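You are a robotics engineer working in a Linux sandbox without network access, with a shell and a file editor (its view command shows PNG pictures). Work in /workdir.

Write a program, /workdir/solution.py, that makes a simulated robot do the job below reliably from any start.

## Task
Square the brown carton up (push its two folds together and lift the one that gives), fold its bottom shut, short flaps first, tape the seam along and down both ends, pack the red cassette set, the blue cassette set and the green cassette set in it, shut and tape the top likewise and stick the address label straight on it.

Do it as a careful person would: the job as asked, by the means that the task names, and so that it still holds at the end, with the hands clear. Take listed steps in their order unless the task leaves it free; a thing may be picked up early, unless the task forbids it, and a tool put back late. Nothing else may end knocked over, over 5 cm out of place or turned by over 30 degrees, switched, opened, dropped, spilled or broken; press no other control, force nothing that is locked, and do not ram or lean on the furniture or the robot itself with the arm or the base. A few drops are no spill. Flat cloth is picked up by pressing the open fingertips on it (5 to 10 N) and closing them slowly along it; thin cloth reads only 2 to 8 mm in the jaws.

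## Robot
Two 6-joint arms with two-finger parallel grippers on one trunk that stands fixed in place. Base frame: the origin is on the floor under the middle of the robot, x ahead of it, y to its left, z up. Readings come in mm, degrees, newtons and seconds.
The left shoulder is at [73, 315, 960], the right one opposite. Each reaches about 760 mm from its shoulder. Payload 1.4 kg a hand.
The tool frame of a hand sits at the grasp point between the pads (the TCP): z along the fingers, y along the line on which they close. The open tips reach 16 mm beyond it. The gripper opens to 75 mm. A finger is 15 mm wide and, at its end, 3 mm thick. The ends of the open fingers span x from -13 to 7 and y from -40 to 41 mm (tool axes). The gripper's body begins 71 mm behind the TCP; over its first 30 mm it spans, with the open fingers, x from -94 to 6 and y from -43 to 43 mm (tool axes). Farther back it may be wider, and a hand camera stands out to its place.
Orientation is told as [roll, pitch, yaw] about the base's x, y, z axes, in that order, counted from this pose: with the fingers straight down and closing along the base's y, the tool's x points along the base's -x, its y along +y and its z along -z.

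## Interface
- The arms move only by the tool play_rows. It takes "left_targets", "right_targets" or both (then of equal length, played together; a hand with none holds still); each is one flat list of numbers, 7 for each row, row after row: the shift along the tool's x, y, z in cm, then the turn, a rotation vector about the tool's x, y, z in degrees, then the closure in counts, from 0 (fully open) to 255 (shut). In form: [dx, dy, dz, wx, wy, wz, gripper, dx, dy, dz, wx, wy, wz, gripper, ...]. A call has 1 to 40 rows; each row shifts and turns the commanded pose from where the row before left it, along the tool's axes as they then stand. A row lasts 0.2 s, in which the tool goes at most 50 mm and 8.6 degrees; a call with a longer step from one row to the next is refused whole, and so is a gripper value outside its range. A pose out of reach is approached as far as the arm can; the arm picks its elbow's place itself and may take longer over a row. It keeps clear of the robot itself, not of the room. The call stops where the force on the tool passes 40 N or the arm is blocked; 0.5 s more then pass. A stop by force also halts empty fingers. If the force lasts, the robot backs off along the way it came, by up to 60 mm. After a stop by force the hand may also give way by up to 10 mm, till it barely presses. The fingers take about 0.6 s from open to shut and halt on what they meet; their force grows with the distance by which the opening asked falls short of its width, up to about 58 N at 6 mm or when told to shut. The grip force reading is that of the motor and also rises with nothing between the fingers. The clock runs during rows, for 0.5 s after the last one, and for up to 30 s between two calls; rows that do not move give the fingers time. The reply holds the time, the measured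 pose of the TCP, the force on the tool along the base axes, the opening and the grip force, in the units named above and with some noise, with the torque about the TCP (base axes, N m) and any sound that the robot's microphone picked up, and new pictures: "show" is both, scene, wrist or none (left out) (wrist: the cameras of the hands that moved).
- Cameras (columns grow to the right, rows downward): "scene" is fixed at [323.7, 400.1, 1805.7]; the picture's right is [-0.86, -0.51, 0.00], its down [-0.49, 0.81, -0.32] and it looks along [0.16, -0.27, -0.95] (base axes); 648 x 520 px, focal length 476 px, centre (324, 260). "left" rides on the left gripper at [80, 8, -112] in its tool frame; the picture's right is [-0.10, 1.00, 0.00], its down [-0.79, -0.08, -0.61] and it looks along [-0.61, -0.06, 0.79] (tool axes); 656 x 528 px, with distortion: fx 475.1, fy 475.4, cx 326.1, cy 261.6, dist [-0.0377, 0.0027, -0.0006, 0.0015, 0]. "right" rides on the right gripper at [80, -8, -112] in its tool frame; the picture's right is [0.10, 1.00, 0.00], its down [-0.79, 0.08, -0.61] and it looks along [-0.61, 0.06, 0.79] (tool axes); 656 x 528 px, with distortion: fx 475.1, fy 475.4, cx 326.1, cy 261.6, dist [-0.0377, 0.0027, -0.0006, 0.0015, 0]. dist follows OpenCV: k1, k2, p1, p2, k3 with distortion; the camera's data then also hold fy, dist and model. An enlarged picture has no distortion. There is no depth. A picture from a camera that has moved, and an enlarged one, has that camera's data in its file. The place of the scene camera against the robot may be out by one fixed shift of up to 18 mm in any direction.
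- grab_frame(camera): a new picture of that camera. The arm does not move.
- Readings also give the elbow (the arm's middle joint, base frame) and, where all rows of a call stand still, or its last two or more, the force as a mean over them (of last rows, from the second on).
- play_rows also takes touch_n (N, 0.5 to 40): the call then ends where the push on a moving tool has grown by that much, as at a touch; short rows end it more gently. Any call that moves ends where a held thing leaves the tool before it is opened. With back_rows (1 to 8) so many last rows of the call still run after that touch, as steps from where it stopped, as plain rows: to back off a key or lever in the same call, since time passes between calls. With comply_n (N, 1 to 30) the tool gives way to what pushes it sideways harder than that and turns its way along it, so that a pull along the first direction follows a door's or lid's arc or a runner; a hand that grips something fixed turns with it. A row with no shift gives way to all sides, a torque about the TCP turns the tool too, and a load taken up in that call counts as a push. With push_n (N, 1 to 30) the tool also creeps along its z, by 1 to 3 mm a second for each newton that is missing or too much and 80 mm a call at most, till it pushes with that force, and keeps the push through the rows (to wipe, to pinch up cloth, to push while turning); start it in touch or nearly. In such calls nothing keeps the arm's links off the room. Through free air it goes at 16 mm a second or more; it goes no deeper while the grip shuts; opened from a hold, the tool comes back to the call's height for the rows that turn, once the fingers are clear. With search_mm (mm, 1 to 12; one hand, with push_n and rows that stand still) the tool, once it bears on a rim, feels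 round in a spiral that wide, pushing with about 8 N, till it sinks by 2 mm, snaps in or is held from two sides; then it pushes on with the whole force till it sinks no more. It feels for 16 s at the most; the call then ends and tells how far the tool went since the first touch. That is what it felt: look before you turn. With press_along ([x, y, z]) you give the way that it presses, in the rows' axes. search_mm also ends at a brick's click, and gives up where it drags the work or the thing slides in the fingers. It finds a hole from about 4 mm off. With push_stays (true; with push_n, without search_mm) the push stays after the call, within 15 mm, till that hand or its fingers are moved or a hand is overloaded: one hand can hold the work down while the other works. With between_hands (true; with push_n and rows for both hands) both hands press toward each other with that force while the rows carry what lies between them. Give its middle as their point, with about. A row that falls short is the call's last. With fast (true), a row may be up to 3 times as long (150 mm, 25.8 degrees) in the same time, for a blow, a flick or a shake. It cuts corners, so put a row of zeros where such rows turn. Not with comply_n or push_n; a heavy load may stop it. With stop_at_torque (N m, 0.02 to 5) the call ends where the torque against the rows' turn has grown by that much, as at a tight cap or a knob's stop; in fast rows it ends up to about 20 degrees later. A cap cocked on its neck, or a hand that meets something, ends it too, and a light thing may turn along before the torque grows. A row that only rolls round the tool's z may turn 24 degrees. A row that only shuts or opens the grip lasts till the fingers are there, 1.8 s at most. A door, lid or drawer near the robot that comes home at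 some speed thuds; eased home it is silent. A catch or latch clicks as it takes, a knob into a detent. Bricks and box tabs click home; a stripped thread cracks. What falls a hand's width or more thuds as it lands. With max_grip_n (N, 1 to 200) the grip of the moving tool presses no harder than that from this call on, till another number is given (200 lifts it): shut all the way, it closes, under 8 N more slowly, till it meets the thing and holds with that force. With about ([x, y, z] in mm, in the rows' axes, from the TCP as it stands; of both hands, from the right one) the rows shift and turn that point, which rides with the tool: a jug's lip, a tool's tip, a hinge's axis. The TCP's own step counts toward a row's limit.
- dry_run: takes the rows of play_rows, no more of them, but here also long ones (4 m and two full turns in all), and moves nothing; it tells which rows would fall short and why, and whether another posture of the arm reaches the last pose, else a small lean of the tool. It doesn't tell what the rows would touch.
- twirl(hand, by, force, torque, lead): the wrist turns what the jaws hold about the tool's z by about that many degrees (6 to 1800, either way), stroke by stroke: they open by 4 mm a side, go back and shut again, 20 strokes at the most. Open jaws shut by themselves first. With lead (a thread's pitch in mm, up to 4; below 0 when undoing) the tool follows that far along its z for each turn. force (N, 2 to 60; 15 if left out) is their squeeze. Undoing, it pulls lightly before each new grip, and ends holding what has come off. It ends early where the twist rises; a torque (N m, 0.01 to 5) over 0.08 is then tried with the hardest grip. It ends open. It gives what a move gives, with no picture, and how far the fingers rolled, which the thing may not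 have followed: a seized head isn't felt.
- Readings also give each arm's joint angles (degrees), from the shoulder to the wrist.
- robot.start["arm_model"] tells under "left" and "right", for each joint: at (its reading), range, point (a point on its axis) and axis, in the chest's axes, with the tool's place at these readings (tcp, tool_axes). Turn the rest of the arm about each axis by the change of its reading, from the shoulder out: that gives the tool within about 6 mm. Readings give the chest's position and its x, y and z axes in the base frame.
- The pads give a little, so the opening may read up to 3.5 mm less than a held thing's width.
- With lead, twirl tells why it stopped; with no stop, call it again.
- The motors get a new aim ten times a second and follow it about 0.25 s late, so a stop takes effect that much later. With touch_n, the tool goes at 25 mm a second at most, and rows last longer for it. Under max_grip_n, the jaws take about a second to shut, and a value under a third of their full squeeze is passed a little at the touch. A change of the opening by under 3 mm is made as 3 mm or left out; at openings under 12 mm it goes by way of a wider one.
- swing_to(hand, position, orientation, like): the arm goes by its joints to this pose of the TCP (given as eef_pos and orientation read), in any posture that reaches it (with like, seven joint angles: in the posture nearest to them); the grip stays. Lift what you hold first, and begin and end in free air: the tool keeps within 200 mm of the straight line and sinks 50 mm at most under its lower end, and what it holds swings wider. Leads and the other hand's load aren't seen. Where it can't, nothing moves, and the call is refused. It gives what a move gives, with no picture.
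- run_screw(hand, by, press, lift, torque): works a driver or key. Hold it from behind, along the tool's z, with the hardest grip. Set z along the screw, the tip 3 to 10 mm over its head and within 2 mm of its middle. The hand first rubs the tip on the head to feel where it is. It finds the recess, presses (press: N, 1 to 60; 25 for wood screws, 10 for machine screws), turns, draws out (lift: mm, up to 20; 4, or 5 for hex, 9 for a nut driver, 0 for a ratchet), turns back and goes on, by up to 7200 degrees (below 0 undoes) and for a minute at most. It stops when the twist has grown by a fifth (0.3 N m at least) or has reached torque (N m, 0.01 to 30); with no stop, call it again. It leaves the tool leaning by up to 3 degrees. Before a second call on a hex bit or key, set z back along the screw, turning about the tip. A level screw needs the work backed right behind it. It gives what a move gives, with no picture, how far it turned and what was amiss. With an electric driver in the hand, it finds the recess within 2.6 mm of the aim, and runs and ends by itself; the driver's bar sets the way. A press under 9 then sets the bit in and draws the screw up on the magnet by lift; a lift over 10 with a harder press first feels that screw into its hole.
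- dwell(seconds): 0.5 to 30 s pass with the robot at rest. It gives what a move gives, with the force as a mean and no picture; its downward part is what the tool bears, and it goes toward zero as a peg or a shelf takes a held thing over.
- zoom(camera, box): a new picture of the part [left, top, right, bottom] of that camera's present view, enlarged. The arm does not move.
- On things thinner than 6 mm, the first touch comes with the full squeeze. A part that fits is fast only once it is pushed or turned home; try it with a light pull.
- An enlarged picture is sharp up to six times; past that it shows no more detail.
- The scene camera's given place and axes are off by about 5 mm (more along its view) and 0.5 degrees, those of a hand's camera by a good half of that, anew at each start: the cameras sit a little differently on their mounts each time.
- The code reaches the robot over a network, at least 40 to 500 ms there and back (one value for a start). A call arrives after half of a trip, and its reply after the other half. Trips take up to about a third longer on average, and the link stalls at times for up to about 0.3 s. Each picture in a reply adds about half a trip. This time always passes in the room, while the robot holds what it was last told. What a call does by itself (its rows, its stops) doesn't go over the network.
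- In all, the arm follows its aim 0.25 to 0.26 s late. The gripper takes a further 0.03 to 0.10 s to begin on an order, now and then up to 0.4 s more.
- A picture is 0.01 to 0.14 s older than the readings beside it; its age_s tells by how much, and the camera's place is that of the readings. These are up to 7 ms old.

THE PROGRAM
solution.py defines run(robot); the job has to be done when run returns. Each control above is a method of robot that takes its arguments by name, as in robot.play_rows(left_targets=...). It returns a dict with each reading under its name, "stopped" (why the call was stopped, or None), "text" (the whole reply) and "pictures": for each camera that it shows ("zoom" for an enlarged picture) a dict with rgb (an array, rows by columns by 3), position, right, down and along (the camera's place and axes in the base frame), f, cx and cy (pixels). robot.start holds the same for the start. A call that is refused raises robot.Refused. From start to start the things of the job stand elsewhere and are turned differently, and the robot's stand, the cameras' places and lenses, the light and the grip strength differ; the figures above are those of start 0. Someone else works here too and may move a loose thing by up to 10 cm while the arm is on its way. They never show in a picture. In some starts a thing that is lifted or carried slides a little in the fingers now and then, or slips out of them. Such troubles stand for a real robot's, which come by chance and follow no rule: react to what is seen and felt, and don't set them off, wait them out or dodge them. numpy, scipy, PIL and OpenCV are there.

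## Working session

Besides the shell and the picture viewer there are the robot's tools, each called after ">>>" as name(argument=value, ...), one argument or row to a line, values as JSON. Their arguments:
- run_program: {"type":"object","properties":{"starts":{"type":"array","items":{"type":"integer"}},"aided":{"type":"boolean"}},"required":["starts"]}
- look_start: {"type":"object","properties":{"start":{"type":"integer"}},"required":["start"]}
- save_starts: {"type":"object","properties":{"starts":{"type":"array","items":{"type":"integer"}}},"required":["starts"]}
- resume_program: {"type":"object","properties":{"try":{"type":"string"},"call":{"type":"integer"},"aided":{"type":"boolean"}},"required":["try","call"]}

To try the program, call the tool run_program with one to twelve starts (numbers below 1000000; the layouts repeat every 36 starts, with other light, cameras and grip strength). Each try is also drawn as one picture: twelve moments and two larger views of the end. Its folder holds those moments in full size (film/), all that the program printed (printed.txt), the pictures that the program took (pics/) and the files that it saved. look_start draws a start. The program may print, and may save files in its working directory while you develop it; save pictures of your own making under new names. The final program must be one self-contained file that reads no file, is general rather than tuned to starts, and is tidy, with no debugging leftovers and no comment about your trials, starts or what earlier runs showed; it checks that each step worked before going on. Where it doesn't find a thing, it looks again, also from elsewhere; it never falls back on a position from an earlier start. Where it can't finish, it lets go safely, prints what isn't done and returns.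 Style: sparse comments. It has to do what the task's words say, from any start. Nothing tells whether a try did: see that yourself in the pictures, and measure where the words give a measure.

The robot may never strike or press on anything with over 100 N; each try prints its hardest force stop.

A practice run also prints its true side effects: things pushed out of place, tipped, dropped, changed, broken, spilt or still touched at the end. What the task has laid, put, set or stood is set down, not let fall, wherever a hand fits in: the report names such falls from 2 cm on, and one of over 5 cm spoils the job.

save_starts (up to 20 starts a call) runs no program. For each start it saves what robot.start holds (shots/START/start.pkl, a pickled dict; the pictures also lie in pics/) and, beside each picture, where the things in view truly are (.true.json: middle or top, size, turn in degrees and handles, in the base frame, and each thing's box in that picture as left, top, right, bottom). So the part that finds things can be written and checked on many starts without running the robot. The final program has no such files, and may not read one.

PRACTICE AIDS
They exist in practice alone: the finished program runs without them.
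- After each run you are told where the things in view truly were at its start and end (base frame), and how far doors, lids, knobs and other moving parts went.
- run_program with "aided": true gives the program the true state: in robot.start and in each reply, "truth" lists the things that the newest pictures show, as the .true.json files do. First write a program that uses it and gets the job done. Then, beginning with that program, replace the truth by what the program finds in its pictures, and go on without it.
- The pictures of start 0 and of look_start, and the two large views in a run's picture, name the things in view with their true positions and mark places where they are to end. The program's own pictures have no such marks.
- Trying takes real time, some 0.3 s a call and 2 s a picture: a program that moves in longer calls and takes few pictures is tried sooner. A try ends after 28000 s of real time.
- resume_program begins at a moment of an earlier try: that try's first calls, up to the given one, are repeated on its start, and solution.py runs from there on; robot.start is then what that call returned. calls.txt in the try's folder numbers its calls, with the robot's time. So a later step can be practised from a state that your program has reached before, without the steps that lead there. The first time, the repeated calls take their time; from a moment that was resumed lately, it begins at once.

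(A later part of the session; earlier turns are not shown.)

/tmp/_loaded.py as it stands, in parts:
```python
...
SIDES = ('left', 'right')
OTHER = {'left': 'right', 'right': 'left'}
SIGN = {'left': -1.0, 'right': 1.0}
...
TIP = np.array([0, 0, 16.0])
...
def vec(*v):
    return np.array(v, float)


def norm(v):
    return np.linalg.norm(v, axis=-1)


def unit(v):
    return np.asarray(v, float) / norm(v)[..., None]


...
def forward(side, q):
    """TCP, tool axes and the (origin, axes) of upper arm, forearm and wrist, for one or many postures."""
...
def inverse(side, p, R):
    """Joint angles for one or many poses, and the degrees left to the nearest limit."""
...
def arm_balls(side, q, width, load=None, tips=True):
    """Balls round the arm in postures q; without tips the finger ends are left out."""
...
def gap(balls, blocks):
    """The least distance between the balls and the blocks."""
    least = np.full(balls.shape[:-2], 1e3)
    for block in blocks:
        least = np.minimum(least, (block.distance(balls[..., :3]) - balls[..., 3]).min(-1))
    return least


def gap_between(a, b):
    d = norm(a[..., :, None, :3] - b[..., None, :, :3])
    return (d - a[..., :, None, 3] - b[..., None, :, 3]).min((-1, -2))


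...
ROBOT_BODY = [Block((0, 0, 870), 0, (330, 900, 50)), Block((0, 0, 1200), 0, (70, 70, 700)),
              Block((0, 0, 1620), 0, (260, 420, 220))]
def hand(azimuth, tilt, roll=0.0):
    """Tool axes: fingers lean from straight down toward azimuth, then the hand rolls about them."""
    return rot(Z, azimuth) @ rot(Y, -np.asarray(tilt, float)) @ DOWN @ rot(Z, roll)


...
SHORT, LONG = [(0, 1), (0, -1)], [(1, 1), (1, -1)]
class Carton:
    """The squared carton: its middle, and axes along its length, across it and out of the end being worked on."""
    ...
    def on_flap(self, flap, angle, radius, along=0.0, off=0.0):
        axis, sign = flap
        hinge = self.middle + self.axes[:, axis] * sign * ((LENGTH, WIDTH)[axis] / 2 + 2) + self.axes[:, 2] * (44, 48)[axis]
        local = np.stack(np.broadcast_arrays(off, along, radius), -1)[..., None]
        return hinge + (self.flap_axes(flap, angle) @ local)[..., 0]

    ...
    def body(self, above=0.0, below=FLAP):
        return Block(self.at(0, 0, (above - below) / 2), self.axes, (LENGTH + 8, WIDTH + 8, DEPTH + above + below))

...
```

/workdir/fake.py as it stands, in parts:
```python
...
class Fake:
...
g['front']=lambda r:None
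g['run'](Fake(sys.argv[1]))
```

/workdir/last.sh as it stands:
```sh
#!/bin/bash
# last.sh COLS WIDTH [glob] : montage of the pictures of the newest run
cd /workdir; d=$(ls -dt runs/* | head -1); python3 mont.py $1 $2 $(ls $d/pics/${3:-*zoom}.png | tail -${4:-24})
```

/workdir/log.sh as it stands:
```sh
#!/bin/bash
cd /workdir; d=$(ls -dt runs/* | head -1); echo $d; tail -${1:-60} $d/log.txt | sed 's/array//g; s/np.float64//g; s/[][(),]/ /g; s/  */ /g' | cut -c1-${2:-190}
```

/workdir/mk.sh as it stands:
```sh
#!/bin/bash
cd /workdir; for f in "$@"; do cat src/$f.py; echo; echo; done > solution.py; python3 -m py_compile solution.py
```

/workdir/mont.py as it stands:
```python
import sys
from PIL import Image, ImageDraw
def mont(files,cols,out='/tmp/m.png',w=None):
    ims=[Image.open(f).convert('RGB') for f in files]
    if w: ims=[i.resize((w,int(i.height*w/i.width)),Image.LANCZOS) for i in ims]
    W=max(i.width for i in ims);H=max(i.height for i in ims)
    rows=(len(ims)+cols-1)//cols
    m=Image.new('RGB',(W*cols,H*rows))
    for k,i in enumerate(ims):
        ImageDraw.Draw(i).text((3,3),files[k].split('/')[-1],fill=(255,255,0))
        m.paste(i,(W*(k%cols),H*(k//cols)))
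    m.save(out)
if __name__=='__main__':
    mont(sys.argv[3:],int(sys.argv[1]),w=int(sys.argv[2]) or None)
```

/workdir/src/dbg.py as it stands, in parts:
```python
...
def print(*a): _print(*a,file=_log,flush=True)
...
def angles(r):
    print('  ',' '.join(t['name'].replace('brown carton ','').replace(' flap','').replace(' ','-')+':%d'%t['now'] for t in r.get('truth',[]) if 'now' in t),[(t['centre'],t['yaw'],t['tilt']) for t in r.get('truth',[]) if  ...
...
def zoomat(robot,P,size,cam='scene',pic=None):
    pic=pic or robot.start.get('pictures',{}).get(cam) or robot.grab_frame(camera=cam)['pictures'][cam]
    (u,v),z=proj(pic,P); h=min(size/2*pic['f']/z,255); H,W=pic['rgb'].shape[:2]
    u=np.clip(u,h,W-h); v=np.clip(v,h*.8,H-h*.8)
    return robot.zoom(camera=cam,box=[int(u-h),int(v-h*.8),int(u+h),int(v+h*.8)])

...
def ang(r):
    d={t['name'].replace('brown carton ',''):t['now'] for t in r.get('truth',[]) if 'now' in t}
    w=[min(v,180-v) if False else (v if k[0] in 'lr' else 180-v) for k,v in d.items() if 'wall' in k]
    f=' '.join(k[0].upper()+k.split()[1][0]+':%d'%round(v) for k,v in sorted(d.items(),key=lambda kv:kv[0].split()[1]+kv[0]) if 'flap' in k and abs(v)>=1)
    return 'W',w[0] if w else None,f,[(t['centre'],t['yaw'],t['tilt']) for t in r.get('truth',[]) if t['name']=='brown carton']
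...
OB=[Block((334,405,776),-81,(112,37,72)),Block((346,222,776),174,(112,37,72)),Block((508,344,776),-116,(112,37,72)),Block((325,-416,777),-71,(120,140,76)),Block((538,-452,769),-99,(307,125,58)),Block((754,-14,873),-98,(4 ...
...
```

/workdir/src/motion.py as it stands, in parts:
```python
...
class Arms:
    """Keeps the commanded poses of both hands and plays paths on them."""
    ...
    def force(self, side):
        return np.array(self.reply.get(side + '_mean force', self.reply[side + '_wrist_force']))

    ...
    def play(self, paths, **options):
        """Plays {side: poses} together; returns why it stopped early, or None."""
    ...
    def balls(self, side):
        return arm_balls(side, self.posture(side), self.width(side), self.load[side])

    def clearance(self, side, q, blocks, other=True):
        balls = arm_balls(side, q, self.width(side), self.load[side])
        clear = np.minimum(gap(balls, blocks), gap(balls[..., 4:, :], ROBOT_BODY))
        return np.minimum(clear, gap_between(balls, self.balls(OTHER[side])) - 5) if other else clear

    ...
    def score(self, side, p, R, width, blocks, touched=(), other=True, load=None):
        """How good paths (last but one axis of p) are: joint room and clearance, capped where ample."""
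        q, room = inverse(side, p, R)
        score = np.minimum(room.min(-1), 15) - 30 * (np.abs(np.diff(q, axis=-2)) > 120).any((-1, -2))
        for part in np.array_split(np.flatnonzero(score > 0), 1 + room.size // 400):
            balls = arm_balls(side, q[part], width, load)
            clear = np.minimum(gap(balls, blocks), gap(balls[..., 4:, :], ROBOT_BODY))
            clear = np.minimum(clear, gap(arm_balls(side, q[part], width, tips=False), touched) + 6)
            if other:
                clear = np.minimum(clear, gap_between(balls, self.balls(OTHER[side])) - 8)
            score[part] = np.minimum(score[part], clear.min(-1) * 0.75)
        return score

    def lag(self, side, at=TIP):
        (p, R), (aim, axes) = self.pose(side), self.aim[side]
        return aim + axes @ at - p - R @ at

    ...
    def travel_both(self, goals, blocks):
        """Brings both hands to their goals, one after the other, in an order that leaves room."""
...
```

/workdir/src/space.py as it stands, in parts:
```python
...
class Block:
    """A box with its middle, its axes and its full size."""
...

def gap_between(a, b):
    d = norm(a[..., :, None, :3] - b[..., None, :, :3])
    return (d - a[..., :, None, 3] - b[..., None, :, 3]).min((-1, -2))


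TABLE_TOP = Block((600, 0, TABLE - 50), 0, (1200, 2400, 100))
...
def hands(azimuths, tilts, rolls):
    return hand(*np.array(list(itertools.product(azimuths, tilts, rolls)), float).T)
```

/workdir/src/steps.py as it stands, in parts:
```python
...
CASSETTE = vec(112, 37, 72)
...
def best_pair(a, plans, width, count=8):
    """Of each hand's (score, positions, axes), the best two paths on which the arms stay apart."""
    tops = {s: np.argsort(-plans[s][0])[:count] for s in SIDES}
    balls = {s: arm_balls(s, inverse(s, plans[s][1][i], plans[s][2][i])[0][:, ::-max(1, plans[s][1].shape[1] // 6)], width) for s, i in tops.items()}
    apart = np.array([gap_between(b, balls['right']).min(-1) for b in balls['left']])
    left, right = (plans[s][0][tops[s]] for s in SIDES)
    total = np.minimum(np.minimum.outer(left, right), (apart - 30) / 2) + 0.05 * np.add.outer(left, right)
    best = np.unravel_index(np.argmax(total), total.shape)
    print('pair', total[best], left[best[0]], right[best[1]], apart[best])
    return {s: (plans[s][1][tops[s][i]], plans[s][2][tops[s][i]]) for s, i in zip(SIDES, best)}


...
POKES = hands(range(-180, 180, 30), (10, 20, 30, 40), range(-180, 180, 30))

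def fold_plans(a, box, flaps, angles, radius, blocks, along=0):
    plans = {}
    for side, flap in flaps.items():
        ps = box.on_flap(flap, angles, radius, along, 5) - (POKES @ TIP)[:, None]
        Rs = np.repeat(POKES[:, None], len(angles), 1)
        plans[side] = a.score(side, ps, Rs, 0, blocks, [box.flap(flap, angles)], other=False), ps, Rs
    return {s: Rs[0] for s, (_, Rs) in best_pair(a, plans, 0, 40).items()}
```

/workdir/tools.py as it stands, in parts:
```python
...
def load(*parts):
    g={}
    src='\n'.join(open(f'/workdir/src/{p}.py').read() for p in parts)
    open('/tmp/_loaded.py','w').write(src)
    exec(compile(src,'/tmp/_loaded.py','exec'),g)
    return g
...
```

```bash
cd /workdir; ls runs/038_start13/pics | tail -8; cat runs/038_start13/log.txt | tail -20 | cut -c1-220; cat tools.py; python3 -c "
import json
d=json.load(open('shots/13/pics/000_scene.true.json'))
for t in (d if isinstance(d,list) else d['things']): print(t)
"
```

```text
162_scene.json
162_scene.png
163_scene.json
163_scene.png
164_scene.json
164_scene.png
165_zoom.json
165_zoom.png
placed W 97.9 Bb:-4 Fb:1 [([437.0, -92.0, 859.0], -35.0, 90)]
pair 6.163398157055301 6.602370654122552 5.55550440414207 24.124578834319564
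{'left': [[-0.4, -0.9, -0.3], [-0.7, 0.5, -0.6], [0.6, 0.0, -0.8]], 'right': [[-0.4, -0.8, -0.4], [-0.8, 0.5, -0.2], [0.4, 0.2, -0.9]]}
30 W 87.3 Bb:-4 Fb:1 Lb:26 Rb:19 [([427.0, -86.0, 859.0], -34.0, 90)] (array([ 4., -4.,  2.]), array([-4.,  4.,  2.])) (array([-10.,   5.,  -2.]), array([ 5., -1.,  2.]))
60 W 87.3 Bb:-4 Lb:65 Rb:45 Bt:1 [([428.0, -85.0, 859.0], -34.0, 90)] (array([ 5., -5.,  3.]), array([-4.,  3.,  4.])) (array([-14.,   5.,  -8.]), array([ 2., -1.,  4.]))
95 W 87.3 Bb:-4 Lb:99 Rb:95 Bt:1 [([428.0, -85.0, 859.0], -34.0, 90)] (array([-6.,  3., -5.]), array([-1.,  0.,  3.])) (array([-12.,   2.,  -8.]), array([ 1., -1.,  4.]))
70 W 87.3 Bb:-4 Lb:79 Rb:70 Bt:1 [([424.0, -82.0, 859.0], -35.0, 90)] (array([-5.,  3., -2.]), array([0., 0., 0.])) (array([-5.,  0., -2.]), array([-0., -1.,  0.]))
50 W 87.3 Bb:-4 Lb:60 Rb:49 Bt:1 [([422.0, -82.0, 859.0], -35.0, 90)] (array([-4.,  1., -1.]), array([ 1., -1.,  0.])) (array([-2.,  0., -0.]), array([-2., -1., -0.]))
30 W 87.3 Bb:-4 Lb:50 Rb:47 Bt:1 [([422.0, -82.0, 859.0], -35.0, 90)] (array([-1.,  1.,  2.]), array([ 1., -2.,  0.])) (array([-1., -0., -1.]), array([-2., -2.,  0.]))
0 W 87.3 Bb:-4 Lb:50 Rb:47 Bt:1 [([422.0, -82.0, 859.0], -35.0, 90)] (array([-2.,  2.,  1.]), array([ 1., -1.,  0.])) (array([-0., -1., -1.]), array([-2., -1., -1.]))
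110 W 87.3 Bb:-4 Lb:112 Rb:117 [([424.0, -82.0, 859.0], -35.0, 90)] (array([-6.,  3., -5.]), array([-1.,  1.,  2.])) (array([-6.,  2., -6.]), array([-0.,  0.,  5.]))
90 W 87.3 Bb:-4 Lb:97 Rb:100 [([424.0, -82.0, 859.0], -35.0, 90)] (array([-7.,  4., -2.]), array([ 0., -1.,  0.])) (array([-4., -0.,  1.]), array([-0., -0.,  1.]))
70 W 87.3 Bb:-4 Lb:82 Rb:75 Bt:1 [([423.0, -82.0, 859.0], -35.0, 90)] (array([-5.,  2.,  0.]), array([ 1., -1., -0.])) (array([-2., -0., -0.]), array([-0., -0., -0.]))
50 W 87.3 Bb:-4 Lb:61 Rb:60 Bt:1 [([423.0, -82.0, 859.0], -35.0, 90)] (array([-2.,  2.,  1.]), array([-0., -1.,  0.])) (array([ 0., -1.,  0.]), array([-2., -2., -1.]))
125 W 87.2 Bb:-4 Lb:123 Rb:134 Bt:1 [([423.0, -82.0, 859.0], -35.0, 90)] (array([-7.,  4., -6.]), array([-0., -1.,  3.])) (array([-3., -2., -4.]), array([-2.,  0.,  3.]))
140 W 87.2 Bb:-4 Fb:2 Lb:125 Rb:142 Bt:1 [([423.0, -82.0, 859.0], -35.0, 90)] (array([-13.,  11., -14.]), array([ 1., -0.,  8.])) (array([ 1., -5., -6.]), array([-5.,  3., 11.]))
110 W 87.5 Bb:-4 Fb:2 Lb:110 Rb:123 [([421.0, -82.0, 859.0], -36.0, 90)] (array([-7.,  6., -5.]), array([ 0., -0.,  1.])) (array([ 0., -4.,  3.]), array([-0.,  1., -0.]))
90 W 87.5 Bb:-4 Fb:2 Lb:94 Rb:102 [([420.0, -81.0, 859.0], -36.0, 90)] (array([-8.,  5., -3.]), array([ 0., -1., -1.])) (array([ 0., -4.,  4.]), array([-1.,  1.,  0.]))
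70 W 87.5 Bb:-4 Fb:2 Lb:80 Rb:76 [([412.0, -74.0, 859.0], -36.0, 90)] (array([-4.,  2., -0.]), array([ 0., -0.,  0.])) (array([ 1., -3.,  3.]), array([-0.,  0., -0.]))
40 W 87.5 Bb:-4 Fb:1 Lb:65 Rb:75 [([407.0, -69.0, 859.0], -36.0, 90)] (array([-3.,  1.,  1.]), array([ 1., -1.,  1.])) (array([-0., -1.,  0.]), array([-3., -2., -1.]))
import sys,json,pickle,glob,os
import numpy as np, cv2
from PIL import Image
def load(*parts):
    g={}
    src='\n'.join(open(f'/workdir/src/{p}.py').read() for p in parts)
    open('/tmp/_loaded.py','w').write(src)
    exec(compile(src,'/tmp/_loaded.py','exec'),g)
    return g
def pic(path):
    d=json.load(open(path[:-4]+'.json')); d['rgb']=np.array(Image.open(path).convert('RGB')); return d
def draw(img,view,segs,col=(0,255,0)):
    for a,b in segs:
        u=view.project([a,b])
        if np.abs(u).max()<5000: cv2.line(img,tuple((u[0]*16).astype(int)),tuple((u[1]*16).astype(int)),col,1,cv2.LINE_AA,4)
def grid(ims,cols,w=None,out='/tmp/m.png'):
    if w: ims=[cv2.resize(i,(w,int(i.shape[0]*w/i.shape[1])),interpolation=cv2.INTER_AREA) for i in ims]
    W=max(i.shape[1] for i in ims);H=max(i.shape[0] for i in ims)
    m=np.zeros((H*((len(ims)+cols-1)//cols),W*cols,3),np.uint8)
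    for k,i in enumerate(ims):
        if i.ndim==2: i=np.dstack([i]*3)
        m[H*(k//cols):H*(k//cols)+i.shape[0],W*(k%cols):W*(k%cols)+i.shape[1]]=i
    Image.fromarray(m).save(out)
{'name': 'brown carton', 'centre': [487.0, 71.0, 742.0], 'size': [200.0, 96.0, 4.0], 'yaw': -88.0, 'tilt': 0, 'foot_top_z': [740.0, 743.0]}
{'name': 'cassette set', 'centre': [334.0, 405.0, 776.0], 'size': [112.0, 37.0, 72.0], 'yaw': -81.0, 'tilt': 0, 'foot_top_z': [740.0, 812.0], 'box': [240, 355, 263, 401]}
{'name': 'brown carton inside', 'top': [444.0, 70.0, 813.0], 'size': [188.0, 128.0], 'yaw': -88.0}
{'name': 'cassette set', 'centre': [346.0, 212.0, 776.0], 'size': [112.0, 37.0, 72.0], 'yaw': 174.0, 'tilt': 0, 'foot_top_z': [740.0, 812.0]}
{'name': 'cassette set', 'centre': [508.0, 344.0, 776.0], 'size': [112.0, 37.0, 72.0], 'yaw': -116.0, 'tilt': 0, 'foot_top_z': [740.0, 812.0], 'box': [179, 321, 223, 360]}
{'name': 'address label', 'centre': [305.0, -424.0, 815.0], 'size': [76.0, 114.0, 0.0], 'yaw': -71.0, 'tilt': 0, 'foot_top_z': [814.0, 816.0], 'box': [321, 100, 359, 125]}
{'name': 'brown carton back bottom flap', 'centre': [408.0, -72.0, 751.0], 'handles': [[382.0, -105.0, 751.0]], 'moves': 'turns', 'axis': [0.04, -1.0, 0.0], 'pivot': [444.0, -70.0, 751.0], 'now': 0.0, 'shut_open': [90.0, 0.0], 'box': [258, 230, 283, 249]}
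{'name': 'brown carton front bottom flap', 'centre': [403.0, 68.0, 742.0], 'handles': [[374.0, 100.0, 742.0]], 'moves': 'turns', 'axis': [-0.04, 1.0, 0.0], 'pivot': [438.0, 70.0, 742.0], 'now': 0.0, 'shut_open': [90.0, 0.0], 'box': [258, 237, 284, 284]}
{'name': 'brown carton left bottom flap', 'centre': [406.0, 98.0, 748.0], 'handles': [[379.0, 75.0, 749.0]], 'moves': 'turns', 'axis': [0.04, -1.0, 0.03], 'pivot': [441.0, 100.0, 748.0], 'now': 0.0, 'shut_open': [90.0, 0.0], 'box': [251, 246, 278, 283]}
{'name': 'brown carton back wall', 'centre': [492.0, -68.0, 751.0], 'moves': 'turns', 'axis': [-1.0, -0.04, 0.0], 'pivot': [496.0, -168.0, 749.0], 'now': 178.0, 'shut_open': [90.0, 0.0], 'box': [227, 177, 266, 245]}
{'name': 'brown carton left wall', 'centre': [485.0, 102.0, 748.0], 'moves': 'turns', 'axis': [-1.0, -0.04, 0.0], 'pivot': [488.0, 32.0, 749.0], 'now': 2.0, 'shut_open': [90.0, 0.0], 'box': [224, 238, 257, 272]}
{'name': 'brown carton back top flap', 'centre': [576.0, -65.0, 751.0], 'handles': [[603.0, -64.0, 751.0]], 'moves': 'turns', 'axis': [-0.04, 1.0, 0.0], 'pivot': [540.0, -67.0, 751.0], 'now': 0.0, 'shut_open': [90.0, 0.0], 'box': [206, 173, 244, 237]}
{'name': 'brown carton front top flap', 'centre': [570.0, 75.0, 742.0], 'handles': [[598.0, 76.0, 742.0]], 'moves': 'turns', 'axis': [0.04, -1.0, 0.0], 'pivot': [535.0, 73.0, 742.0], 'now': 0.0, 'shut_open': [90.0, 0.0], 'box': [194, 232, 228, 276]}
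{'name': 'brown carton left top flap', 'centre': [565.0, 105.0, 748.0], 'handles': [[593.0, 106.0, 748.0]], 'moves': 'turns', 'axis': [-0.04, 1.0, -0.03], 'pivot': [530.0, 103.0, 748.0], 'now': 0.0, 'shut_open': [90.0, 0.0], 'box': [195, 234, 228, 277]}
{'name': 'label feeder', 'centre': [330.0, -416.0, 777.0], 'size': [120.0, 118.0, 75.0], 'yaw': -71.0, 'tilt': 0, 'foot_top_z': [740.0, 815.0], 'box': [311, 95, 350, 143]}
```

View /workdir/runs/038_start13/film.png

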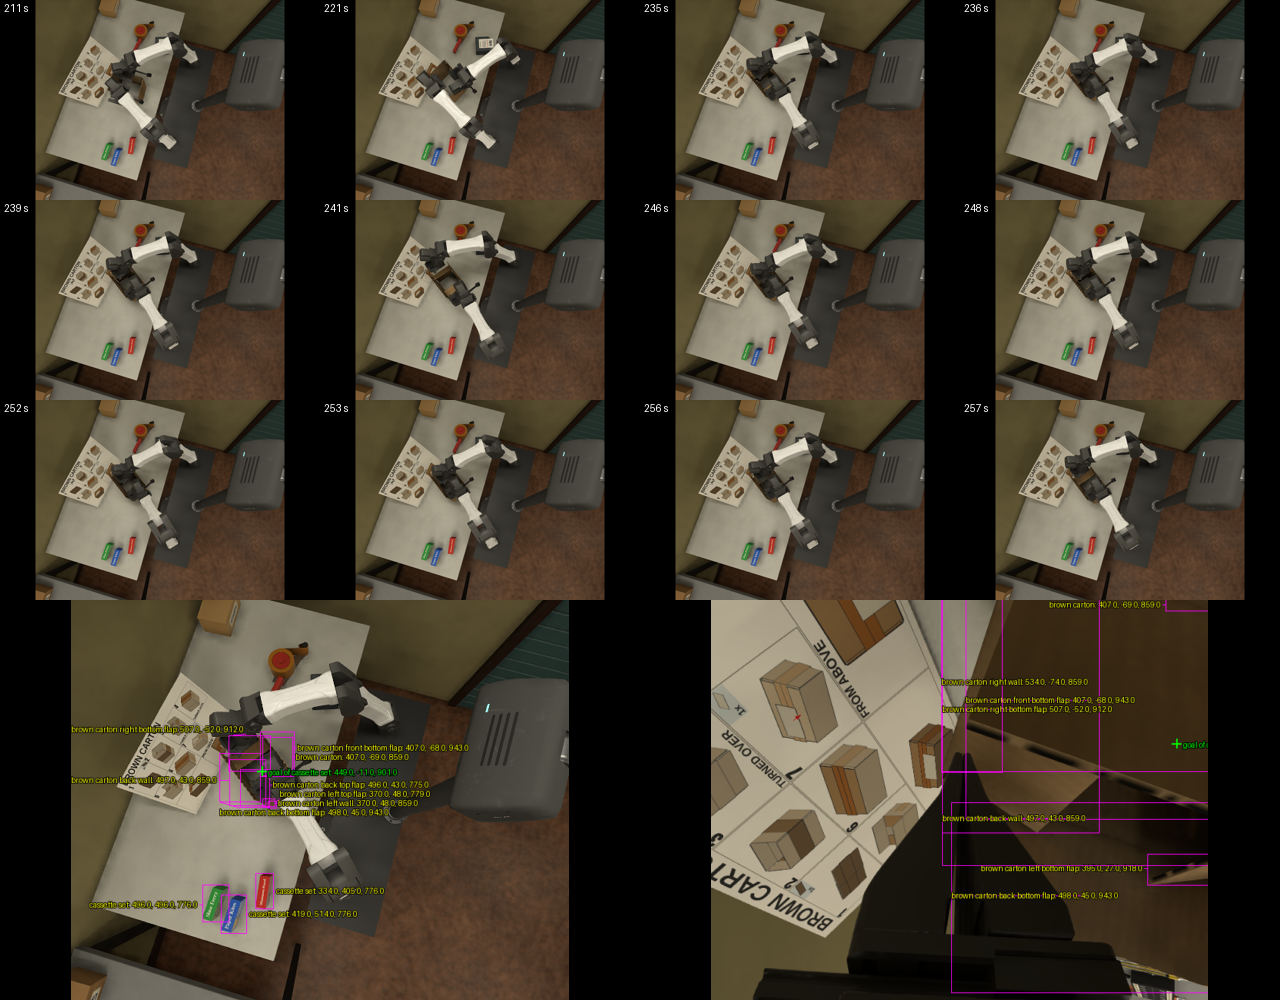

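```bash
cd /workdir; cat > src/x7.py <<'E'
def run(robot):
    a=Arms(robot); rng=np.random.default_rng(1); out=[]
    home=dict(a.aim)
    while len(out)<260:
        c=vec(rng.uniform(380,520),rng.uniform(-80,80),rng.uniform(900,960))
        way=unit(vec(rng.uniform(-1,1),1,rng.uniform(-.3,.3)))
        paths={}; 
        for s in SIDES:
            R=hand(-SIGN[s]*-90+rng.uniform(-100,100),rng.uniform(0,60),rng.uniform(-180,180))
            ps=c-SIGN[s]*way*np.linspace(200,-20,45)[:,None]
            paths[s]=ps,np.repeat(R[None],45,0)
        q={s:inverse(s,*paths[s]) for s in SIDES}
        w=rng.choice([0,75])
        b={s:arm_balls(s,q[s][0],w) for s in SIDES}
        g=gap_between(b['left'],b['right'])
        i=np.flatnonzero(g<90); j=np.flatnonzero(g<-15)
        if not len(j) or i[0]==0: continue
        i,j=i[0],j[0]
        if j-i>22 or min(q[s][1][i:j+1].min() for s in SIDES)<8: continue
        if min(gap(b[s][i:j+1,4:],ROBOT_BODY).min() for s in SIDES)<40: continue
        rows={}; ok=True; qs={}
        for s in SIDES:
            q0=inverse(s,*home[s])[0]; qs[s]=np.linspace(q0,q[s][0][i],13)[1:]
        if gap_between(*[arm_balls(s,qs[s],w) for s in SIDES]).min()<55: continue
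        for s in SIDES:
            a.closure[s]=int(255*(1-w/75))
            rows[s+'_targets']=a.rows(s,list(zip(*forward(s,qs[s])[:2]))+list(zip(paths[s][0][i+1:j+1],paths[s][1][i+1:j+1])))
        try: r=robot.dry_run(**rows); t=r['text']
        except robot.Refused as e: t='REFUSED '+str(e)
        out.append((w,{s:q[s][0][i:j+1] for s in SIDES},g[i:j+1],t))
        if len(out)<6: print(g[i:j+1].round(),t)
    pickle.dump(out,open('dry.pkl','wb'))
E
./mk.sh kin space motion box steps dbg x7; time python3 - <<'E'
import sys; sys.argv=['x','13']
s=open('fake.py').read().replace("g['run'](Fake(sys.argv[1]))","")
exec(s)
f=Fake('13'); f.r=dict(f.r); g['run'](f)
E
```

```text
real	0m35.979s
user	0m27.908s
sys	0m8.111s
```

>>> run_program(
  starts=[13],
)

```text
start 13: the program ran to its end; ended at 72 s after 260 calls; force stops 0; side effects: none; picture: runs/039_start13/film.png
truly, at the start (base frame, mm): brown carton middle [487.0, 71.0, 742.0], turned -88.0 degrees; cassette set middle [334.0, 405.0, 776.0], turned -81.0 degrees; brown carton inside top [444.0, 70.0, 813.0], turned -88.0 degrees; cassette set middle [346.0, 212.0, 776.0], turned 174.0 degrees; cassette set middle [508.0, 344.0, 776.0], turned -116.0 degrees; address label middle [305.0, -424.0, 815.0], turned -71.0 degrees; brown carton back bottom flap middle [408.0, -72.0, 751.0], turned to 0.0 degrees (shut 90.0, open 0.0); brown carton front bottom flap middle [403.0, 68.0, 742.0], turned to 0.0 degrees (shut 90.0, open 0.0); brown carton left bottom flap middle [406.0, 98.0, 748.0], turned to 0.0 degrees (shut 90.0, open 0.0); brown carton back wall middle [492.0, -68.0, 751.0], turned to 178.0 degrees (shut 90.0, open 0.0); brown carton left wall middle [485.0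, 102.0, 748.0], turned to 2.0 degrees (shut 90.0, open 0.0); brown carton back top flap middle [576.0, -65.0, 751.0], turned to 0.0 degrees (shut 90.0, open 0.0); brown carton front top flap middle [570.0, 75.0, 742.0], turned to 0.0 degrees (shut 90.0, open 0.0); brown carton left top flap middle [565.0, 105.0, 748.0], turned to 0.0 degrees (shut 90.0, open 0.0); label feeder middle [330.0, -416.0, 777.0], turned -71.0 degrees
truly, at the end (base frame, mm): brown carton middle [487.0, 71.0, 742.0], turned -88.0 degrees; cassette set middle [334.0, 405.0, 776.0], turned -81.0 degrees; brown carton inside top [444.0, 70.0, 813.0], turned -88.0 degrees; cassette set middle [346.0, 212.0, 776.0], turned 174.0 degrees; cassette set middle [508.0, 344.0, 776.0], turned -116.0 degrees; address label middle [305.0, -424.0, 815.0], turned -71.0 degrees; brown carton back bottom flap middle [408.0, -72.0, 751.0], turned to 0.0 degrees (shut 90.0, open 0.0); brown carton front bottom flap middle [403.0, 68.0, 742.0], turned to 0.0 degrees (shut 90.0, open 0.0); brown carton left bottom flap middle [406.0, 98.0, 748.0], turned to 0.0 degrees (shut 90.0, open 0.0); brown carton back wall middle [492.0, -68.0, 751.0], turned to 178.0 degrees (shut 90.0, open 0.0); brown carton left wall middle [485.0, 102.0, 748.0], turned to 2.0 degrees (shut 90.0, open 0.0); brown carton back top flap middle [576.0, -65.0, 751.0], turned to 0.0 degrees (shut 90.0, open 0.0); brown carton front top flap middle [570.0, 75.0, 742.0], turned to 0.0 degrees (shut 90.0, open 0.0); brown carton left top flap middle [565.0, 105.0, 748.0], turned to 0.0 degrees (shut 90.0, open 0.0); label feeder middle [330.0, -416.0, 777.0], turned -71.0 degrees
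truly, parts that move: brown carton back bottom flap turns from 90 (shut) to 0 (open) degrees: 0 at the start, 0 to 0 on the way, 0 at the end; brown carton front bottom flap turns from 90 (shut) to 0 (open) degrees: 0 at the start, 0 to 0 on the way, 0 at the end; brown carton left bottom flap turns from 90 (shut) to 0 (open) degrees: 0 at the start, 0 to 0 on the way, 0 at the end; brown carton back wall turns from 90 (shut) to 0 (open) degrees: 178 at the start, 178 to 178 on the way, 178 at the end; brown carton left wall turns from 90 (shut) to 0 (open) degrees: 2 at the start, 2 to 2 on the way, 2 at the end; brown carton back top flap turns from 90 (shut) to 0 (open) degrees: 0 at the start, 0 to 0 on the way, 0 at the end; brown carton front top flap turns from 90 (shut) to 0 (open) degrees: 0 at the start, 0 to 0 on the way, 0 at the end; brown carton left top flap turns from 90 (shut) to 0 (open) degrees: 0 at the start, 0 to 0 on the way, 0 at the end
```

```bash
cd /workdir; head -c 3000 runs/039_start13/log.txt
```

```text
[ 85.  76.  66.  56.  47.  38.  28.  19.  10.   2.  -6. -13. -18.] every row is in reach
[ 82.  73.  64.  55.  47.  39.  32.  25.  16.   8.   0.  -5.  -8. -12. -15.] every row is in reach
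[ 84.  75.  65.  56.  47.  38.  29.  21.  13.   6.   1.  -7. -16.] left hand would fall short: row 21 (row 21: the arm would meet the other arm; short by 4.0 mm and 0.0 degrees; no clear posture reaches the last pose from here)
[ 87.  77.  67.  57.  47.  37.  28.  18.  10.   1.  -6. -13. -20.] every row is in reach
[ 83.  75.  68.  60.  51.  42.  33.  24.  15.   7.  -2. -10. -18.] every row is in reach
```

```bash
cd /workdir; cat > /tmp/d.py <<'E'
import sys; sys.path.insert(0,'/workdir')
from tools import *
import re
G=load('kin','space'); globals().update({k:v for k,v in G.items() if not k.startswith('__')})
D=pickle.load(open('runs/039_start13/dry.pkl','rb'))
from collections import Counter
print(Counter(re.sub(r'[\d.]+','#',t)[:150] for *_,t in D).most_common(8))
names=['U']*4+['F']*4+['Fw']+['W1','W2','W3']+['H']*12+['H2','M1','M2','M3']+['st']*4+['cam']+['f']*20
res=[]
for w,q,g,t in D:
    m=[int(x) for x in re.findall(r'row (\d+): the arm would meet the other',t)]
    k=min(m)-12 if m else None
    if k is not None and k<=0: continue
    kk=len(g)-1 if k is None else k
    b=[arm_balls(s,q[s][kk],w) for s in SIDES]
    d=norm(b[0][:,None,:3]-b[1][None,:,:3])-b[0][:,None,3]-b[1][None,:,3]
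    i,j=np.unravel_index(d.argmin(),d.shape)
    res.append((tuple(sorted((names[i],names[j]))),k is not None,int(g[kk])))
for key in sorted(set(r[0] for r in res)):
    print(key,'hit',sorted(r[2] for r in res if r[0]==key and r[1]),'free',sum(1 for r in res if r[0]==key and not r[1]))
E
python3 /tmp/d.py; grep -rh "STOP" runs/03[5-8]*/log.txt | cut -c1-420
```

```text
[('every row is in reach', 217), ('left hand would fall short: row # (row #: the arm would meet the other arm; short by # mm and # degrees; no clear posture reaches the last pose from h', 25), ('left hand would fall short: row # (row #: the arm would meet the other arm; short by # mm and # degrees; another posture of the arm reaches the last p', 10), ('right hand would fall short: row # (row #: the arm would meet the other arm; short by # mm and # degrees; another posture of the arm reaches the last ', 7), ('right hand would fall short: row # (row #: the arm would meet the other arm; short by # mm and # degrees; no clear posture reaches the last pose from ', 1)]
('H', 'H') hit [-17, -15, -12, -11, -11, -9, -9, -4, -1, 8] free 63
('H', 'H2') hit [] free 3
('H', 'M1') hit [-18] free 10
('H', 'M2') hit [] free 1
('H', 'W3') hit [-2] free 0
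('H', 'cam') hit [] free 3
('H', 'f') hit [-17, -14, -12, -12, -11, -8, -5, -4, -3, -2] free 48
('H', 'st') hit [-13] free 1
('H2', 'W3') hit [6] free 2
('H2', 'cam') hit [] free 4
('H2', 'f') hit [-17] free 0
('H2', 'st') hit [] free 1
('M1', 'cam') hit [] free 4
('M1', 'f') hit [-17] free 10
('M2', 'cam') hit [-17, -13] free 13
('M3', 'W3') hit [2] free 3
('M3', 'cam') hit [-17, -11] free 6
('M3', 'f') hit [] free 1
('W1', 'W3') hit [] free 4
('W2', 'W3') hit [-5, -1, 0, 13] free 8
('W2', 'cam') hit [] free 3
('W3', 'W3') hit [2, 11, 15] free 7
('W3', 'cam') hit [-13, -10, -10, -4] free 3
('cam', 'cam') hit [] free 5
('cam', 'f') hit [] free 1
('cam', 'st') hit [0] free 6
('f', 'f') hit [] free 7
STOP 215.3 time: 215.3 left_eef_pos: [429.5, 82.6, 1009.7] left_orientation: [0.0, -29.9, 0.3] left_wrist_force: [-0.3, -0.1, -0.5] left_wrist_torque: [-0.03, 0.0, -0.01] left_opening: 50.0 left_grasp_force: 0.0 left_joint angles: [33.8, 19.7, 0.0, 76.3, 58.5, 106.2, 30.4] left_elbow: [151.2, 239.2, 1209.1] right_eef_pos: [427.0, -61.7, 10
STOP 216.1 time: 216.1 left_eef_pos: [435.4, 82.7, 999.6] left_orientation: [-0.1, -30.0, 0.5] left_wrist_force: [-2.6, -0.2, -0.3] left_wrist_torque: [0.01, 0.02, 0.01] left_opening: 50.0 left_grasp_force: 0.1 left_joint angles: [33.4, 20.5, 0.0, 77.5, 56.3, 106.1, 30.2] left_elbow: [154.0, 237.9, 1207.0] right_eef_pos: [427.0, -62.2, 101
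```

```bash
cd /workdir; grep -h "STOP" runs/03[5-8]*/log.txt | cut -c280-1400; cat runs/038_start13/log.txt | head -12 | cut -c1-200
```

```text
elbow: [151.2, 239.2, 1209.1] right_eef_pos: [427.0, -61.7, 10
lbow: [154.0, 237.9, 1207.0] right_eef_pos: [427.0, -62.2, 101
pair 16.5 15.0 15.0 27.03836691784288
STOP 215.3 time: 215.3 left_eef_pos: [429.5, 82.6, 1009.7] left_orientation: [0.0, -29.9, 0.3] left_wrist_force: [-0.3, -0.1, -0.5] left_wrist_torque: [-0.03, 0.0, -0.01] left_opening: 50.0 left_grasp
STOP 216.1 time: 216.1 left_eef_pos: [435.4, 82.7, 999.6] left_orientation: [-0.1, -30.0, 0.5] left_wrist_force: [-2.6, -0.2, -0.3] left_wrist_torque: [0.01, 0.02, 0.01] left_opening: 50.0 left_grasp_
placed W 97.9 Bb:-4 Fb:1 [([437.0, -92.0, 859.0], -35.0, 90)]
pair 6.163398157055301 6.602370654122552 5.55550440414207 24.124578834319564
{'left': [[-0.4, -0.9, -0.3], [-0.7, 0.5, -0.6], [0.6, 0.0, -0.8]], 'right': [[-0.4, -0.8, -0.4], [-0.8, 0.5, -0.2], [0.4, 0.2, -0.9]]}
30 W 87.3 Bb:-4 Fb:1 Lb:26 Rb:19 [([427.0, -86.0, 859.0], -34.0, 90)] (array([ 4., -4.,  2.]), array([-4.,  4.,  2.])) (array([-10.,   5.,  -2.]), array([ 5., -1.,  2.]))
60 W 87.3 Bb:-4 Lb:65 Rb:45 Bt:1 [([428.0, -85.0, 859.0], -34.0, 90)] (array([ 5., -5.,  3.]), array([-4.,  3.,  4.])) (array([-14.,   5.,  -8.]), array([ 2., -1.,  4.]))
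95 W 87.3 Bb:-4 Lb:99 Rb:95 Bt:1 [([428.0, -85.0, 859.0], -34.0, 90)] (array([-6.,  3., -5.]), array([-1.,  0.,  3.])) (array([-12.,   2.,  -8.]), array([ 1., -1.,  4.]))
70 W 87.3 Bb:-4 Lb:79 Rb:70 Bt:1 [([424.0, -82.0, 859.0], -35.0, 90)] (array([-5.,  3., -2.]), array([0., 0., 0.])) (array([-5.,  0., -2.]), array([-0., -1.,  0.]))
50 W 87.3 Bb:-4 Lb:60 Rb:49 Bt:1 [([422.0, -82.0, 859.0], -35.0, 90)] (array([-4.,  1., -1.]), array([ 1., -1.,  0.])) (array([-2.,  0., -0.]), array([-2., -1., -0.]))
30 W 87.3 Bb:-4 Lb:50 Rb:47 Bt:1 [([422.0, -82.0, 859.0], -35.0, 90)] (array([-1.,  1.,  2.]), array([ 1., -2.,  0.])) (array([-1., -0., -1.]), array([-2., -2.,  0.]))
```

```bash
cd /workdir; python3 - <<'E'
import re
s=open('src/space.py').read()
s=s.replace('''def gap_between(a, b):
    d = norm(a[..., :, None, :3] - b[..., None, :, :3])
    return (d - a[..., :, None, 3] - b[..., None, :, 3]).min((-1, -2))''','''def gap_between(a, b):
    """The least distance between two arms; the robot wants more room round the links than round the hands."""
    ra, rb = (c[..., 3] + 9 * (np.arange(c.shape[-2]) < 12) for c in (a, b))
    return (norm(a[..., :, None, :3] - b[..., None, :, :3]) - ra[..., :, None] - rb[..., None, :]).min((-1, -2))''')
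open('src/space.py','w').write(s)
s=open('src/steps.py').read()
s=s.replace("(apart - 30) / 2","(apart - 12) / 2")
s=s[:s.index('def fold_plans')]+'''def fold_plans(a, box, flaps, angles, radius, blocks, along):
    plans = {}
    for side, flap in flaps.items():
        ps = box.on_flap(flap, angles, radius, along[side], 5 + 17 * (angles == angles[0])) - (POKES @ TIP)[:, None]
        Rs = np.repeat(POKES[:, None], len(angles), 1)
        plans[side] = a.score(side, ps, Rs, 0, blocks, [box.flap(flap, angles)], other=False), ps, Rs
    return {s: Rs[0] for s, (_, Rs) in best_pair(a, plans, 0, 60).items()}
'''
open('src/steps.py','w').write(s)
s=open('src/motion.py').read()
s=s.replace("self.balls(OTHER[side])) - 5)","self.balls(OTHER[side])))").replace("self.balls(OTHER[side])) - 8)","self.balls(OTHER[side])) - 4)")
open('src/motion.py','w').write(s)
E
cat > src/x5.py <<'E'
def run(robot):
    a=Arms(robot); B=[OB[0],Block((419,514,776),90,CASSETTE),Block((496,496,776),90,CASSETTE)]+OB[3:]+[TABLE_TOP]
    box=Carton((464,-23,859),-35)
    fl={'left':(1,1),'right':(1,-1)}; al={'left':15,'right':15}
    Rs=fold_plans(a,box,fl,np.array([0,1,30,60,90.]),58,B+[box.body()],al)
    T=lambda s,t,off=5: box.on_flap(fl[s],t,58,al[s],off)-Rs[s]@TIP
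    a.closure={s:255 for s in SIDES}; a.travel_both({s:(T(s,0,22),Rs[s]) for s in SIDES},B+[box.body()]+[box.flap(f) for f in LONG]+[box.flap(f,48) for f in SHORT])
    last=-15
    for t in(10,20,30,45,60,80,95,105,80,50,20):
        st=a.play({s:[(T(s,x),Rs[s]) for x in np.linspace(last,t,int(abs(t-last)/8)+2)[1:]] for s in SIDES},show='scene'); last=t
        print(t,*ang(a.reply),*[(a.lag(s).round(),a.force(s).round()) for s in SIDES])
        if t in(45,95): zoomat(robot,box.middle+Z*50,350)
        if st: break
E
./mk.sh kin space motion box steps dbg x5; time python3 fake.py 13; head -3 log.txt
```

```text
pair 3.8457563352286597 3.485335737772374 3.7230762113533444 22.47157360489497Traceback (most recent call last):
  File "/workdir/fake.py", line 34, in <module>
    g['run'](Fake(sys.argv[1]))
    ~~~~~~~~^^^^^^^^^^^^^^^^^^^
  File "solution.py", line 764, in run
    a.closure={s:255 for s in SIDES}; a.travel_both({s:(T(s,0,22),Rs[s]) for s in SIDES},B+[box.body()]+[box.flap(f) for f in LONG]+[box.flap(f,48) for f in SHORT])
                                      ~~~~~~~~~~~~~^^^^^^^^^^^^^^^^^^^^^^^^^^^^^^^^^^^^^^^^^^^^^^^^^^^^^^^^^^^^^^^^^^^^^^^^^^^^^^^^^^^^^^^^^^^^^^^^^^^^^^^^^^^^^^^^^
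  File "solution.py", line 415, in travel_both
    raise Trouble('the arms cannot both get to their places')
Trouble: the arms cannot both get to their places

real	0m2.999s
user	0m2.645s
sys	0m0.527s
```

```bash
cd /workdir; cat > /tmp/d.py <<'E'
import sys; sys.path.insert(0,'/workdir')
from tools import *
G=load('kin','space','motion','box','steps'); globals().update({k:v for k,v in G.items() if not k.startswith('__')})
np.set_printoptions(precision=1,suppress=True,linewidth=200)
box=Carton((464,-23,859),-35); an=np.array([-15,0,30,60,90.])
LF=Block((754,-14,873),-98,(420,193,265))
for side,f in(('left',(1,1)),('right',(1,-1))):
    ps=box.on_flap(f,an,58,15,5)-(POKES@TIP)[:,None]; Rs=np.repeat(POKES[:,None],5,1)
    q,room=inverse(side,ps,Rs); b=arm_balls(side,q,0); b2=arm_balls(side,q,0,tips=False)
    T=np.array([room.min(-1),gap(b,[LF]).min(-1),gap(b,[box.body()]).min(-1),gap(b2,[box.flap(f,np.maximum(an,0))]).min(-1),gap(b,[box.flap(g,48) for g in SHORT]).min(-1),gap(b[...,4:,:],ROBOT_BODY).min(-1)])
    o=np.argsort(-np.minimum(T[0],np.minimum(T[1],T[3]+6)))[:6]
    print(side); print(T[:,o]); print(ps[o[0]])
E
python3 /tmp/d.py
```

```text
left
[[ 24.   23.8  35.2  27.8  29.2  27.1]
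 [106.5 129.8 110.3 118.5 155.  153.2]
 [  4.    4.4   3.2   4.3   3.8   3.8]
 [ 17.3  16.9  16.7  16.2  16.2  16. ]
 [  1.6   4.6  -2.5  -2.8   3.5   4.4]
 [208.5 216.4 171.4 233.5 190.8 199. ]]
[[500.4  67.8 975.6]
 [491.9  55.6 978.9]
 [474.9  31.3 973.6]
 [461.6  12.4 954.2]
 [455.7   4.  925.9]]
right
[[ 53.4  51.   50.   31.1  36.9  39.6]
 [162.8 141.8 112.4 146.2 133.3 157. ]
 [  3.2   3.4   3.2   3.4   4.    3.8]
 [ 26.7  26.3  25.5  25.2  24.9  24.9]
 [ 18.1  13.8   9.1   4.4  18.6  20.3]
 [210.3 193.7 171.2 198.8 213.5 209.2]]
[[ 418.5 -115.7  974. ]
 [ 427.  -103.6  977.3]
 [ 444.   -79.3  972. ]
 [ 457.2  -60.4  952.6]
 [ 463.1  -52.   924.3]]
```

```bash
cd /workdir; python3 - <<'E'
s=open('fake.py').read()
s=s.replace("""        s.P={k:""","""        if os.environ.get('PARK'):
            for k in g['SIDES']:
                q=np.array([-40,-5,88,75,90,0.]); p,R,_=g['forward'](k,q); s.r[k+'_eef_pos']=list(p); s.r[k+'_orientation']=list(g['to_rpy'](R)); s.r[k+'_joint angles']=list(np.insert(q,2,0))
            s.start=s.r
        s.P={k:""").replace("import sys,","import os,sys,")
open('fake.py','w').write(s)
s=open('src/steps.py').read()
s=s.replace("blocks, [box.flap(flap, angles)], other=False)","blocks, [box.flap(flap, angles), box.body()], other=False)")
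open('src/steps.py','w').write(s)
E
sed -i 's/58,B+\[box.body()\],al/58,B,al/' src/x5.py
./mk.sh kin space motion box steps dbg x5; time PARK=1 python3 fake.py 13; head -3 log.txt
```

```text
pair 14.601603760311386 14.885021491952445 15.0 38.21470537142753
10 0 9 (array([-0.,  0., -0.]), array([ 0., -0., -0.])) (array([-0.,  0., -0.]), array([-0.,  0.,  0.]))
20 0 9 (array([-0.,  0., -0.]), array([ 0., -0., -0.])) (array([-0.,  0., -0.]), array([-0.,  0.,  0.]))
real	0m2.933s
user	0m2.514s
sys	0m0.519s
```

>>> resume_program(
  try="038_start13",
  call=122,
  aided=true,
)

```text
start 13: the program ran to its end; ended at 260 s after 9 calls; force stops 1, the hardest at 48 N; side effects: post carton back bottom is still touched; post carton front bottom is still touched; picture: runs/040_start13/film.png
truly, at the start (base frame, mm): brown carton middle [487.0, 71.0, 742.0], turned -88.0 degrees; cassette set middle [334.0, 405.0, 776.0], turned -81.0 degrees; brown carton inside top [444.0, 70.0, 813.0], turned -88.0 degrees; cassette set middle [346.0, 212.0, 776.0], turned 174.0 degrees; cassette set middle [508.0, 344.0, 776.0], turned -116.0 degrees; address label middle [305.0, -424.0, 815.0], turned -71.0 degrees; brown carton back bottom flap middle [408.0, -72.0, 751.0], turned to 0.0 degrees (shut 90.0, open 0.0); brown carton front bottom flap middle [403.0, 68.0, 742.0], turned to 0.0 degrees (shut 90.0, open 0.0); brown carton left bottom flap middle [406.0, 98.0, 748.0], turned to 0.0 degrees (shut 90.0, open 0.0); brown carton back wall middle [492.0, -68.0, 751.0], turned to 178.0 degrees (shut 90.0, open 0.0); brown carton left wall middle [485.0, 102.0, 748.0], turned to 2.0 degrees (shut 90.0, open 0.0); brown carton back top flap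 middle [576.0, -65.0, 751.0], turned to 0.0 degrees (shut 90.0, open 0.0); brown carton front top flap middle [570.0, 75.0, 742.0], turned to 0.0 degrees (shut 90.0, open 0.0); brown carton left top flap middle [565.0, 105.0, 748.0], turned to 0.0 degrees (shut 90.0, open 0.0); label feeder middle [330.0, -416.0, 777.0], turned -71.0 degrees
truly, at the end (base frame, mm): brown carton middle [439.0, -66.0, 859.0], turned -35.0 degrees; cassette set middle [334.0, 405.0, 776.0], turned -81.0 degrees; brown carton inside top [481.0, -7.0, 901.0], turned -35.0 degrees; cassette set middle [419.0, 514.0, 776.0], turned -90.0 degrees; cassette set middle [496.0, 496.0, 776.0], turned -91.0 degrees; address label middle [305.0, -424.0, 815.0], turned -71.0 degrees; brown carton front bottom flap middle [440.0, -65.0, 943.0], turned to 2.3 degrees (shut 90.0, open 0.0); brown carton back bottom flap middle [525.0, 48.0, 942.0], turned to 2.3 degrees (shut 90.0, open 0.0); brown carton left bottom flap middle [422.0, 34.0, 926.0], turned to 49.9 degrees (shut 90.0, open 0.0); brown carton right bottom flap middle [545.0, -52.0, 927.0], turned to 47.2 degrees (shut 90.0, open 0.0); brown carton back wall middle [526.0, 49.0, 859.0], turned to 91.8 degrees (shut 90.0, open 0.0); brown carton right wall middle [566.0, -67.0, 859.0], turned to 88.2 degrees (shut 90.0, open 0.0); brown carton left wall middle [400.0, 51.0, 859.0], turned to 88.2 degrees (shut 90.0, open 0.0); brown carton front top flap middle [438.0, -68.0, 775.0], turned to -3.5 degrees (shut 90.0, open 0.0); brown carton back top flap middle [524.0, 45.0, 775.0], turned to 6.4 degrees (shut 90.0, open 0.0); brown carton right top flap middle [566.0, -68.0, 779.0], turned to 0.1 degrees (shut 90.0, open 0.0)
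truly, parts that move: brown carton back bottom flap turns from 90 (shut) to 0 (open) degrees: 0 at the start, -4.3 to 4.1 on the way, 2.3 at the end; brown carton front bottom flap turns from 90 (shut) to 0 (open) degrees: 0 at the start, 0 to 4.3 on the way, 2.3 at the end; brown carton left bottom flap turns from 90 (shut) to 0 (open) degrees: 0 at the start, 0 to 98.9 on the way, 49.9 at the end; brown carton back wall turns from 90 (shut) to 0 (open) degrees: 178 at the start, 79.9 to 178 on the way, 91.8 at the end; brown carton left wall turns from 90 (shut) to 0 (open) degrees: 2 at the start, 2 to 100.1 on the way, 88.2 at the end; brown carton back top flap turns from 90 (shut) to 0 (open) degrees: 0 at the start, 0 to 15.8 on the way, 6.4 at the end; brown carton front top flap turns from 90 (shut) to 0 (open) degrees: 0 at the start, -13 to 1.5 on the way, -3.5 at the end; brown carton left top flap turns from 90 (shut) to 0 (open) degrees: 0 at the start, 0 to 0 on the way, 0 at the end
```

```bash
cd /workdir; ./log.sh 20 200; ./last.sh 2 500
```

```text
runs/040_start13
pair 14.601603760311386 14.885021491952445 15.0 38.21470537142753
10 W 88.0 Bb:2 Fb:2 Lb:50 Rb:47 Bt:2 424.0 -87.0 859.0 -35.0 90 -5. -12. 0. 0. 6. 4. 5. 9. 1. -4. -6. 3. 
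20 W 89.8 Bb:4 Fb:4 Lb:50 Rb:47 Bt:3 427.0 -87.0 859.0 -35.0 90 -10. -20. -2. 2. 7. 5. 7. 15. 1. -3. -11. 7. 
30 W 89.8 Bb:4 Fb:4 Lb:50 Rb:47 Bt:4 Ft:-2 428.0 -85.0 859.0 -35.0 90 -16. -29. -6. 1. 13. 10. 12. 20. -2. -4. -14. 14. 
45 W 89.8 Bb:4 Fb:4 Lb:50 Rb:47 Bt:9 Ft:-6 431.0 -80.0 859.0 -35.0 90 -26. -44. -14. -1. 20. 17. 15. 24. -8. -3. -18. 24. 
60 W 89.8 Bb:4 Fb:4 Lb:50 Rb:47 Bt:16 Ft:-13 436.0 -73.0 857.0 -35.0 90 -36. -59. -21. -2. 26. 19. 18. 25. -11. -4. -21. 30. 
STOP 260.4 st position: -0.1 0.1 959.9 chest axes: 1.0 0.0 0.0003 0.0 1.0 0.0 -0.0003 0.0 1.0 stops so far: 1 the hardest at 48 N stopped in row 3 right hand : the force on the tool passed its limit a
80 W 88.2 Bb:2 Fb:2 Lb:50 Rb:47 Bt:6 Ft:-4 439.0 -66.0 859.0 -35.0 90 -0. -0. -0. -3. 5. 8. -0. -0. -0. -1. -4. 4. 
```

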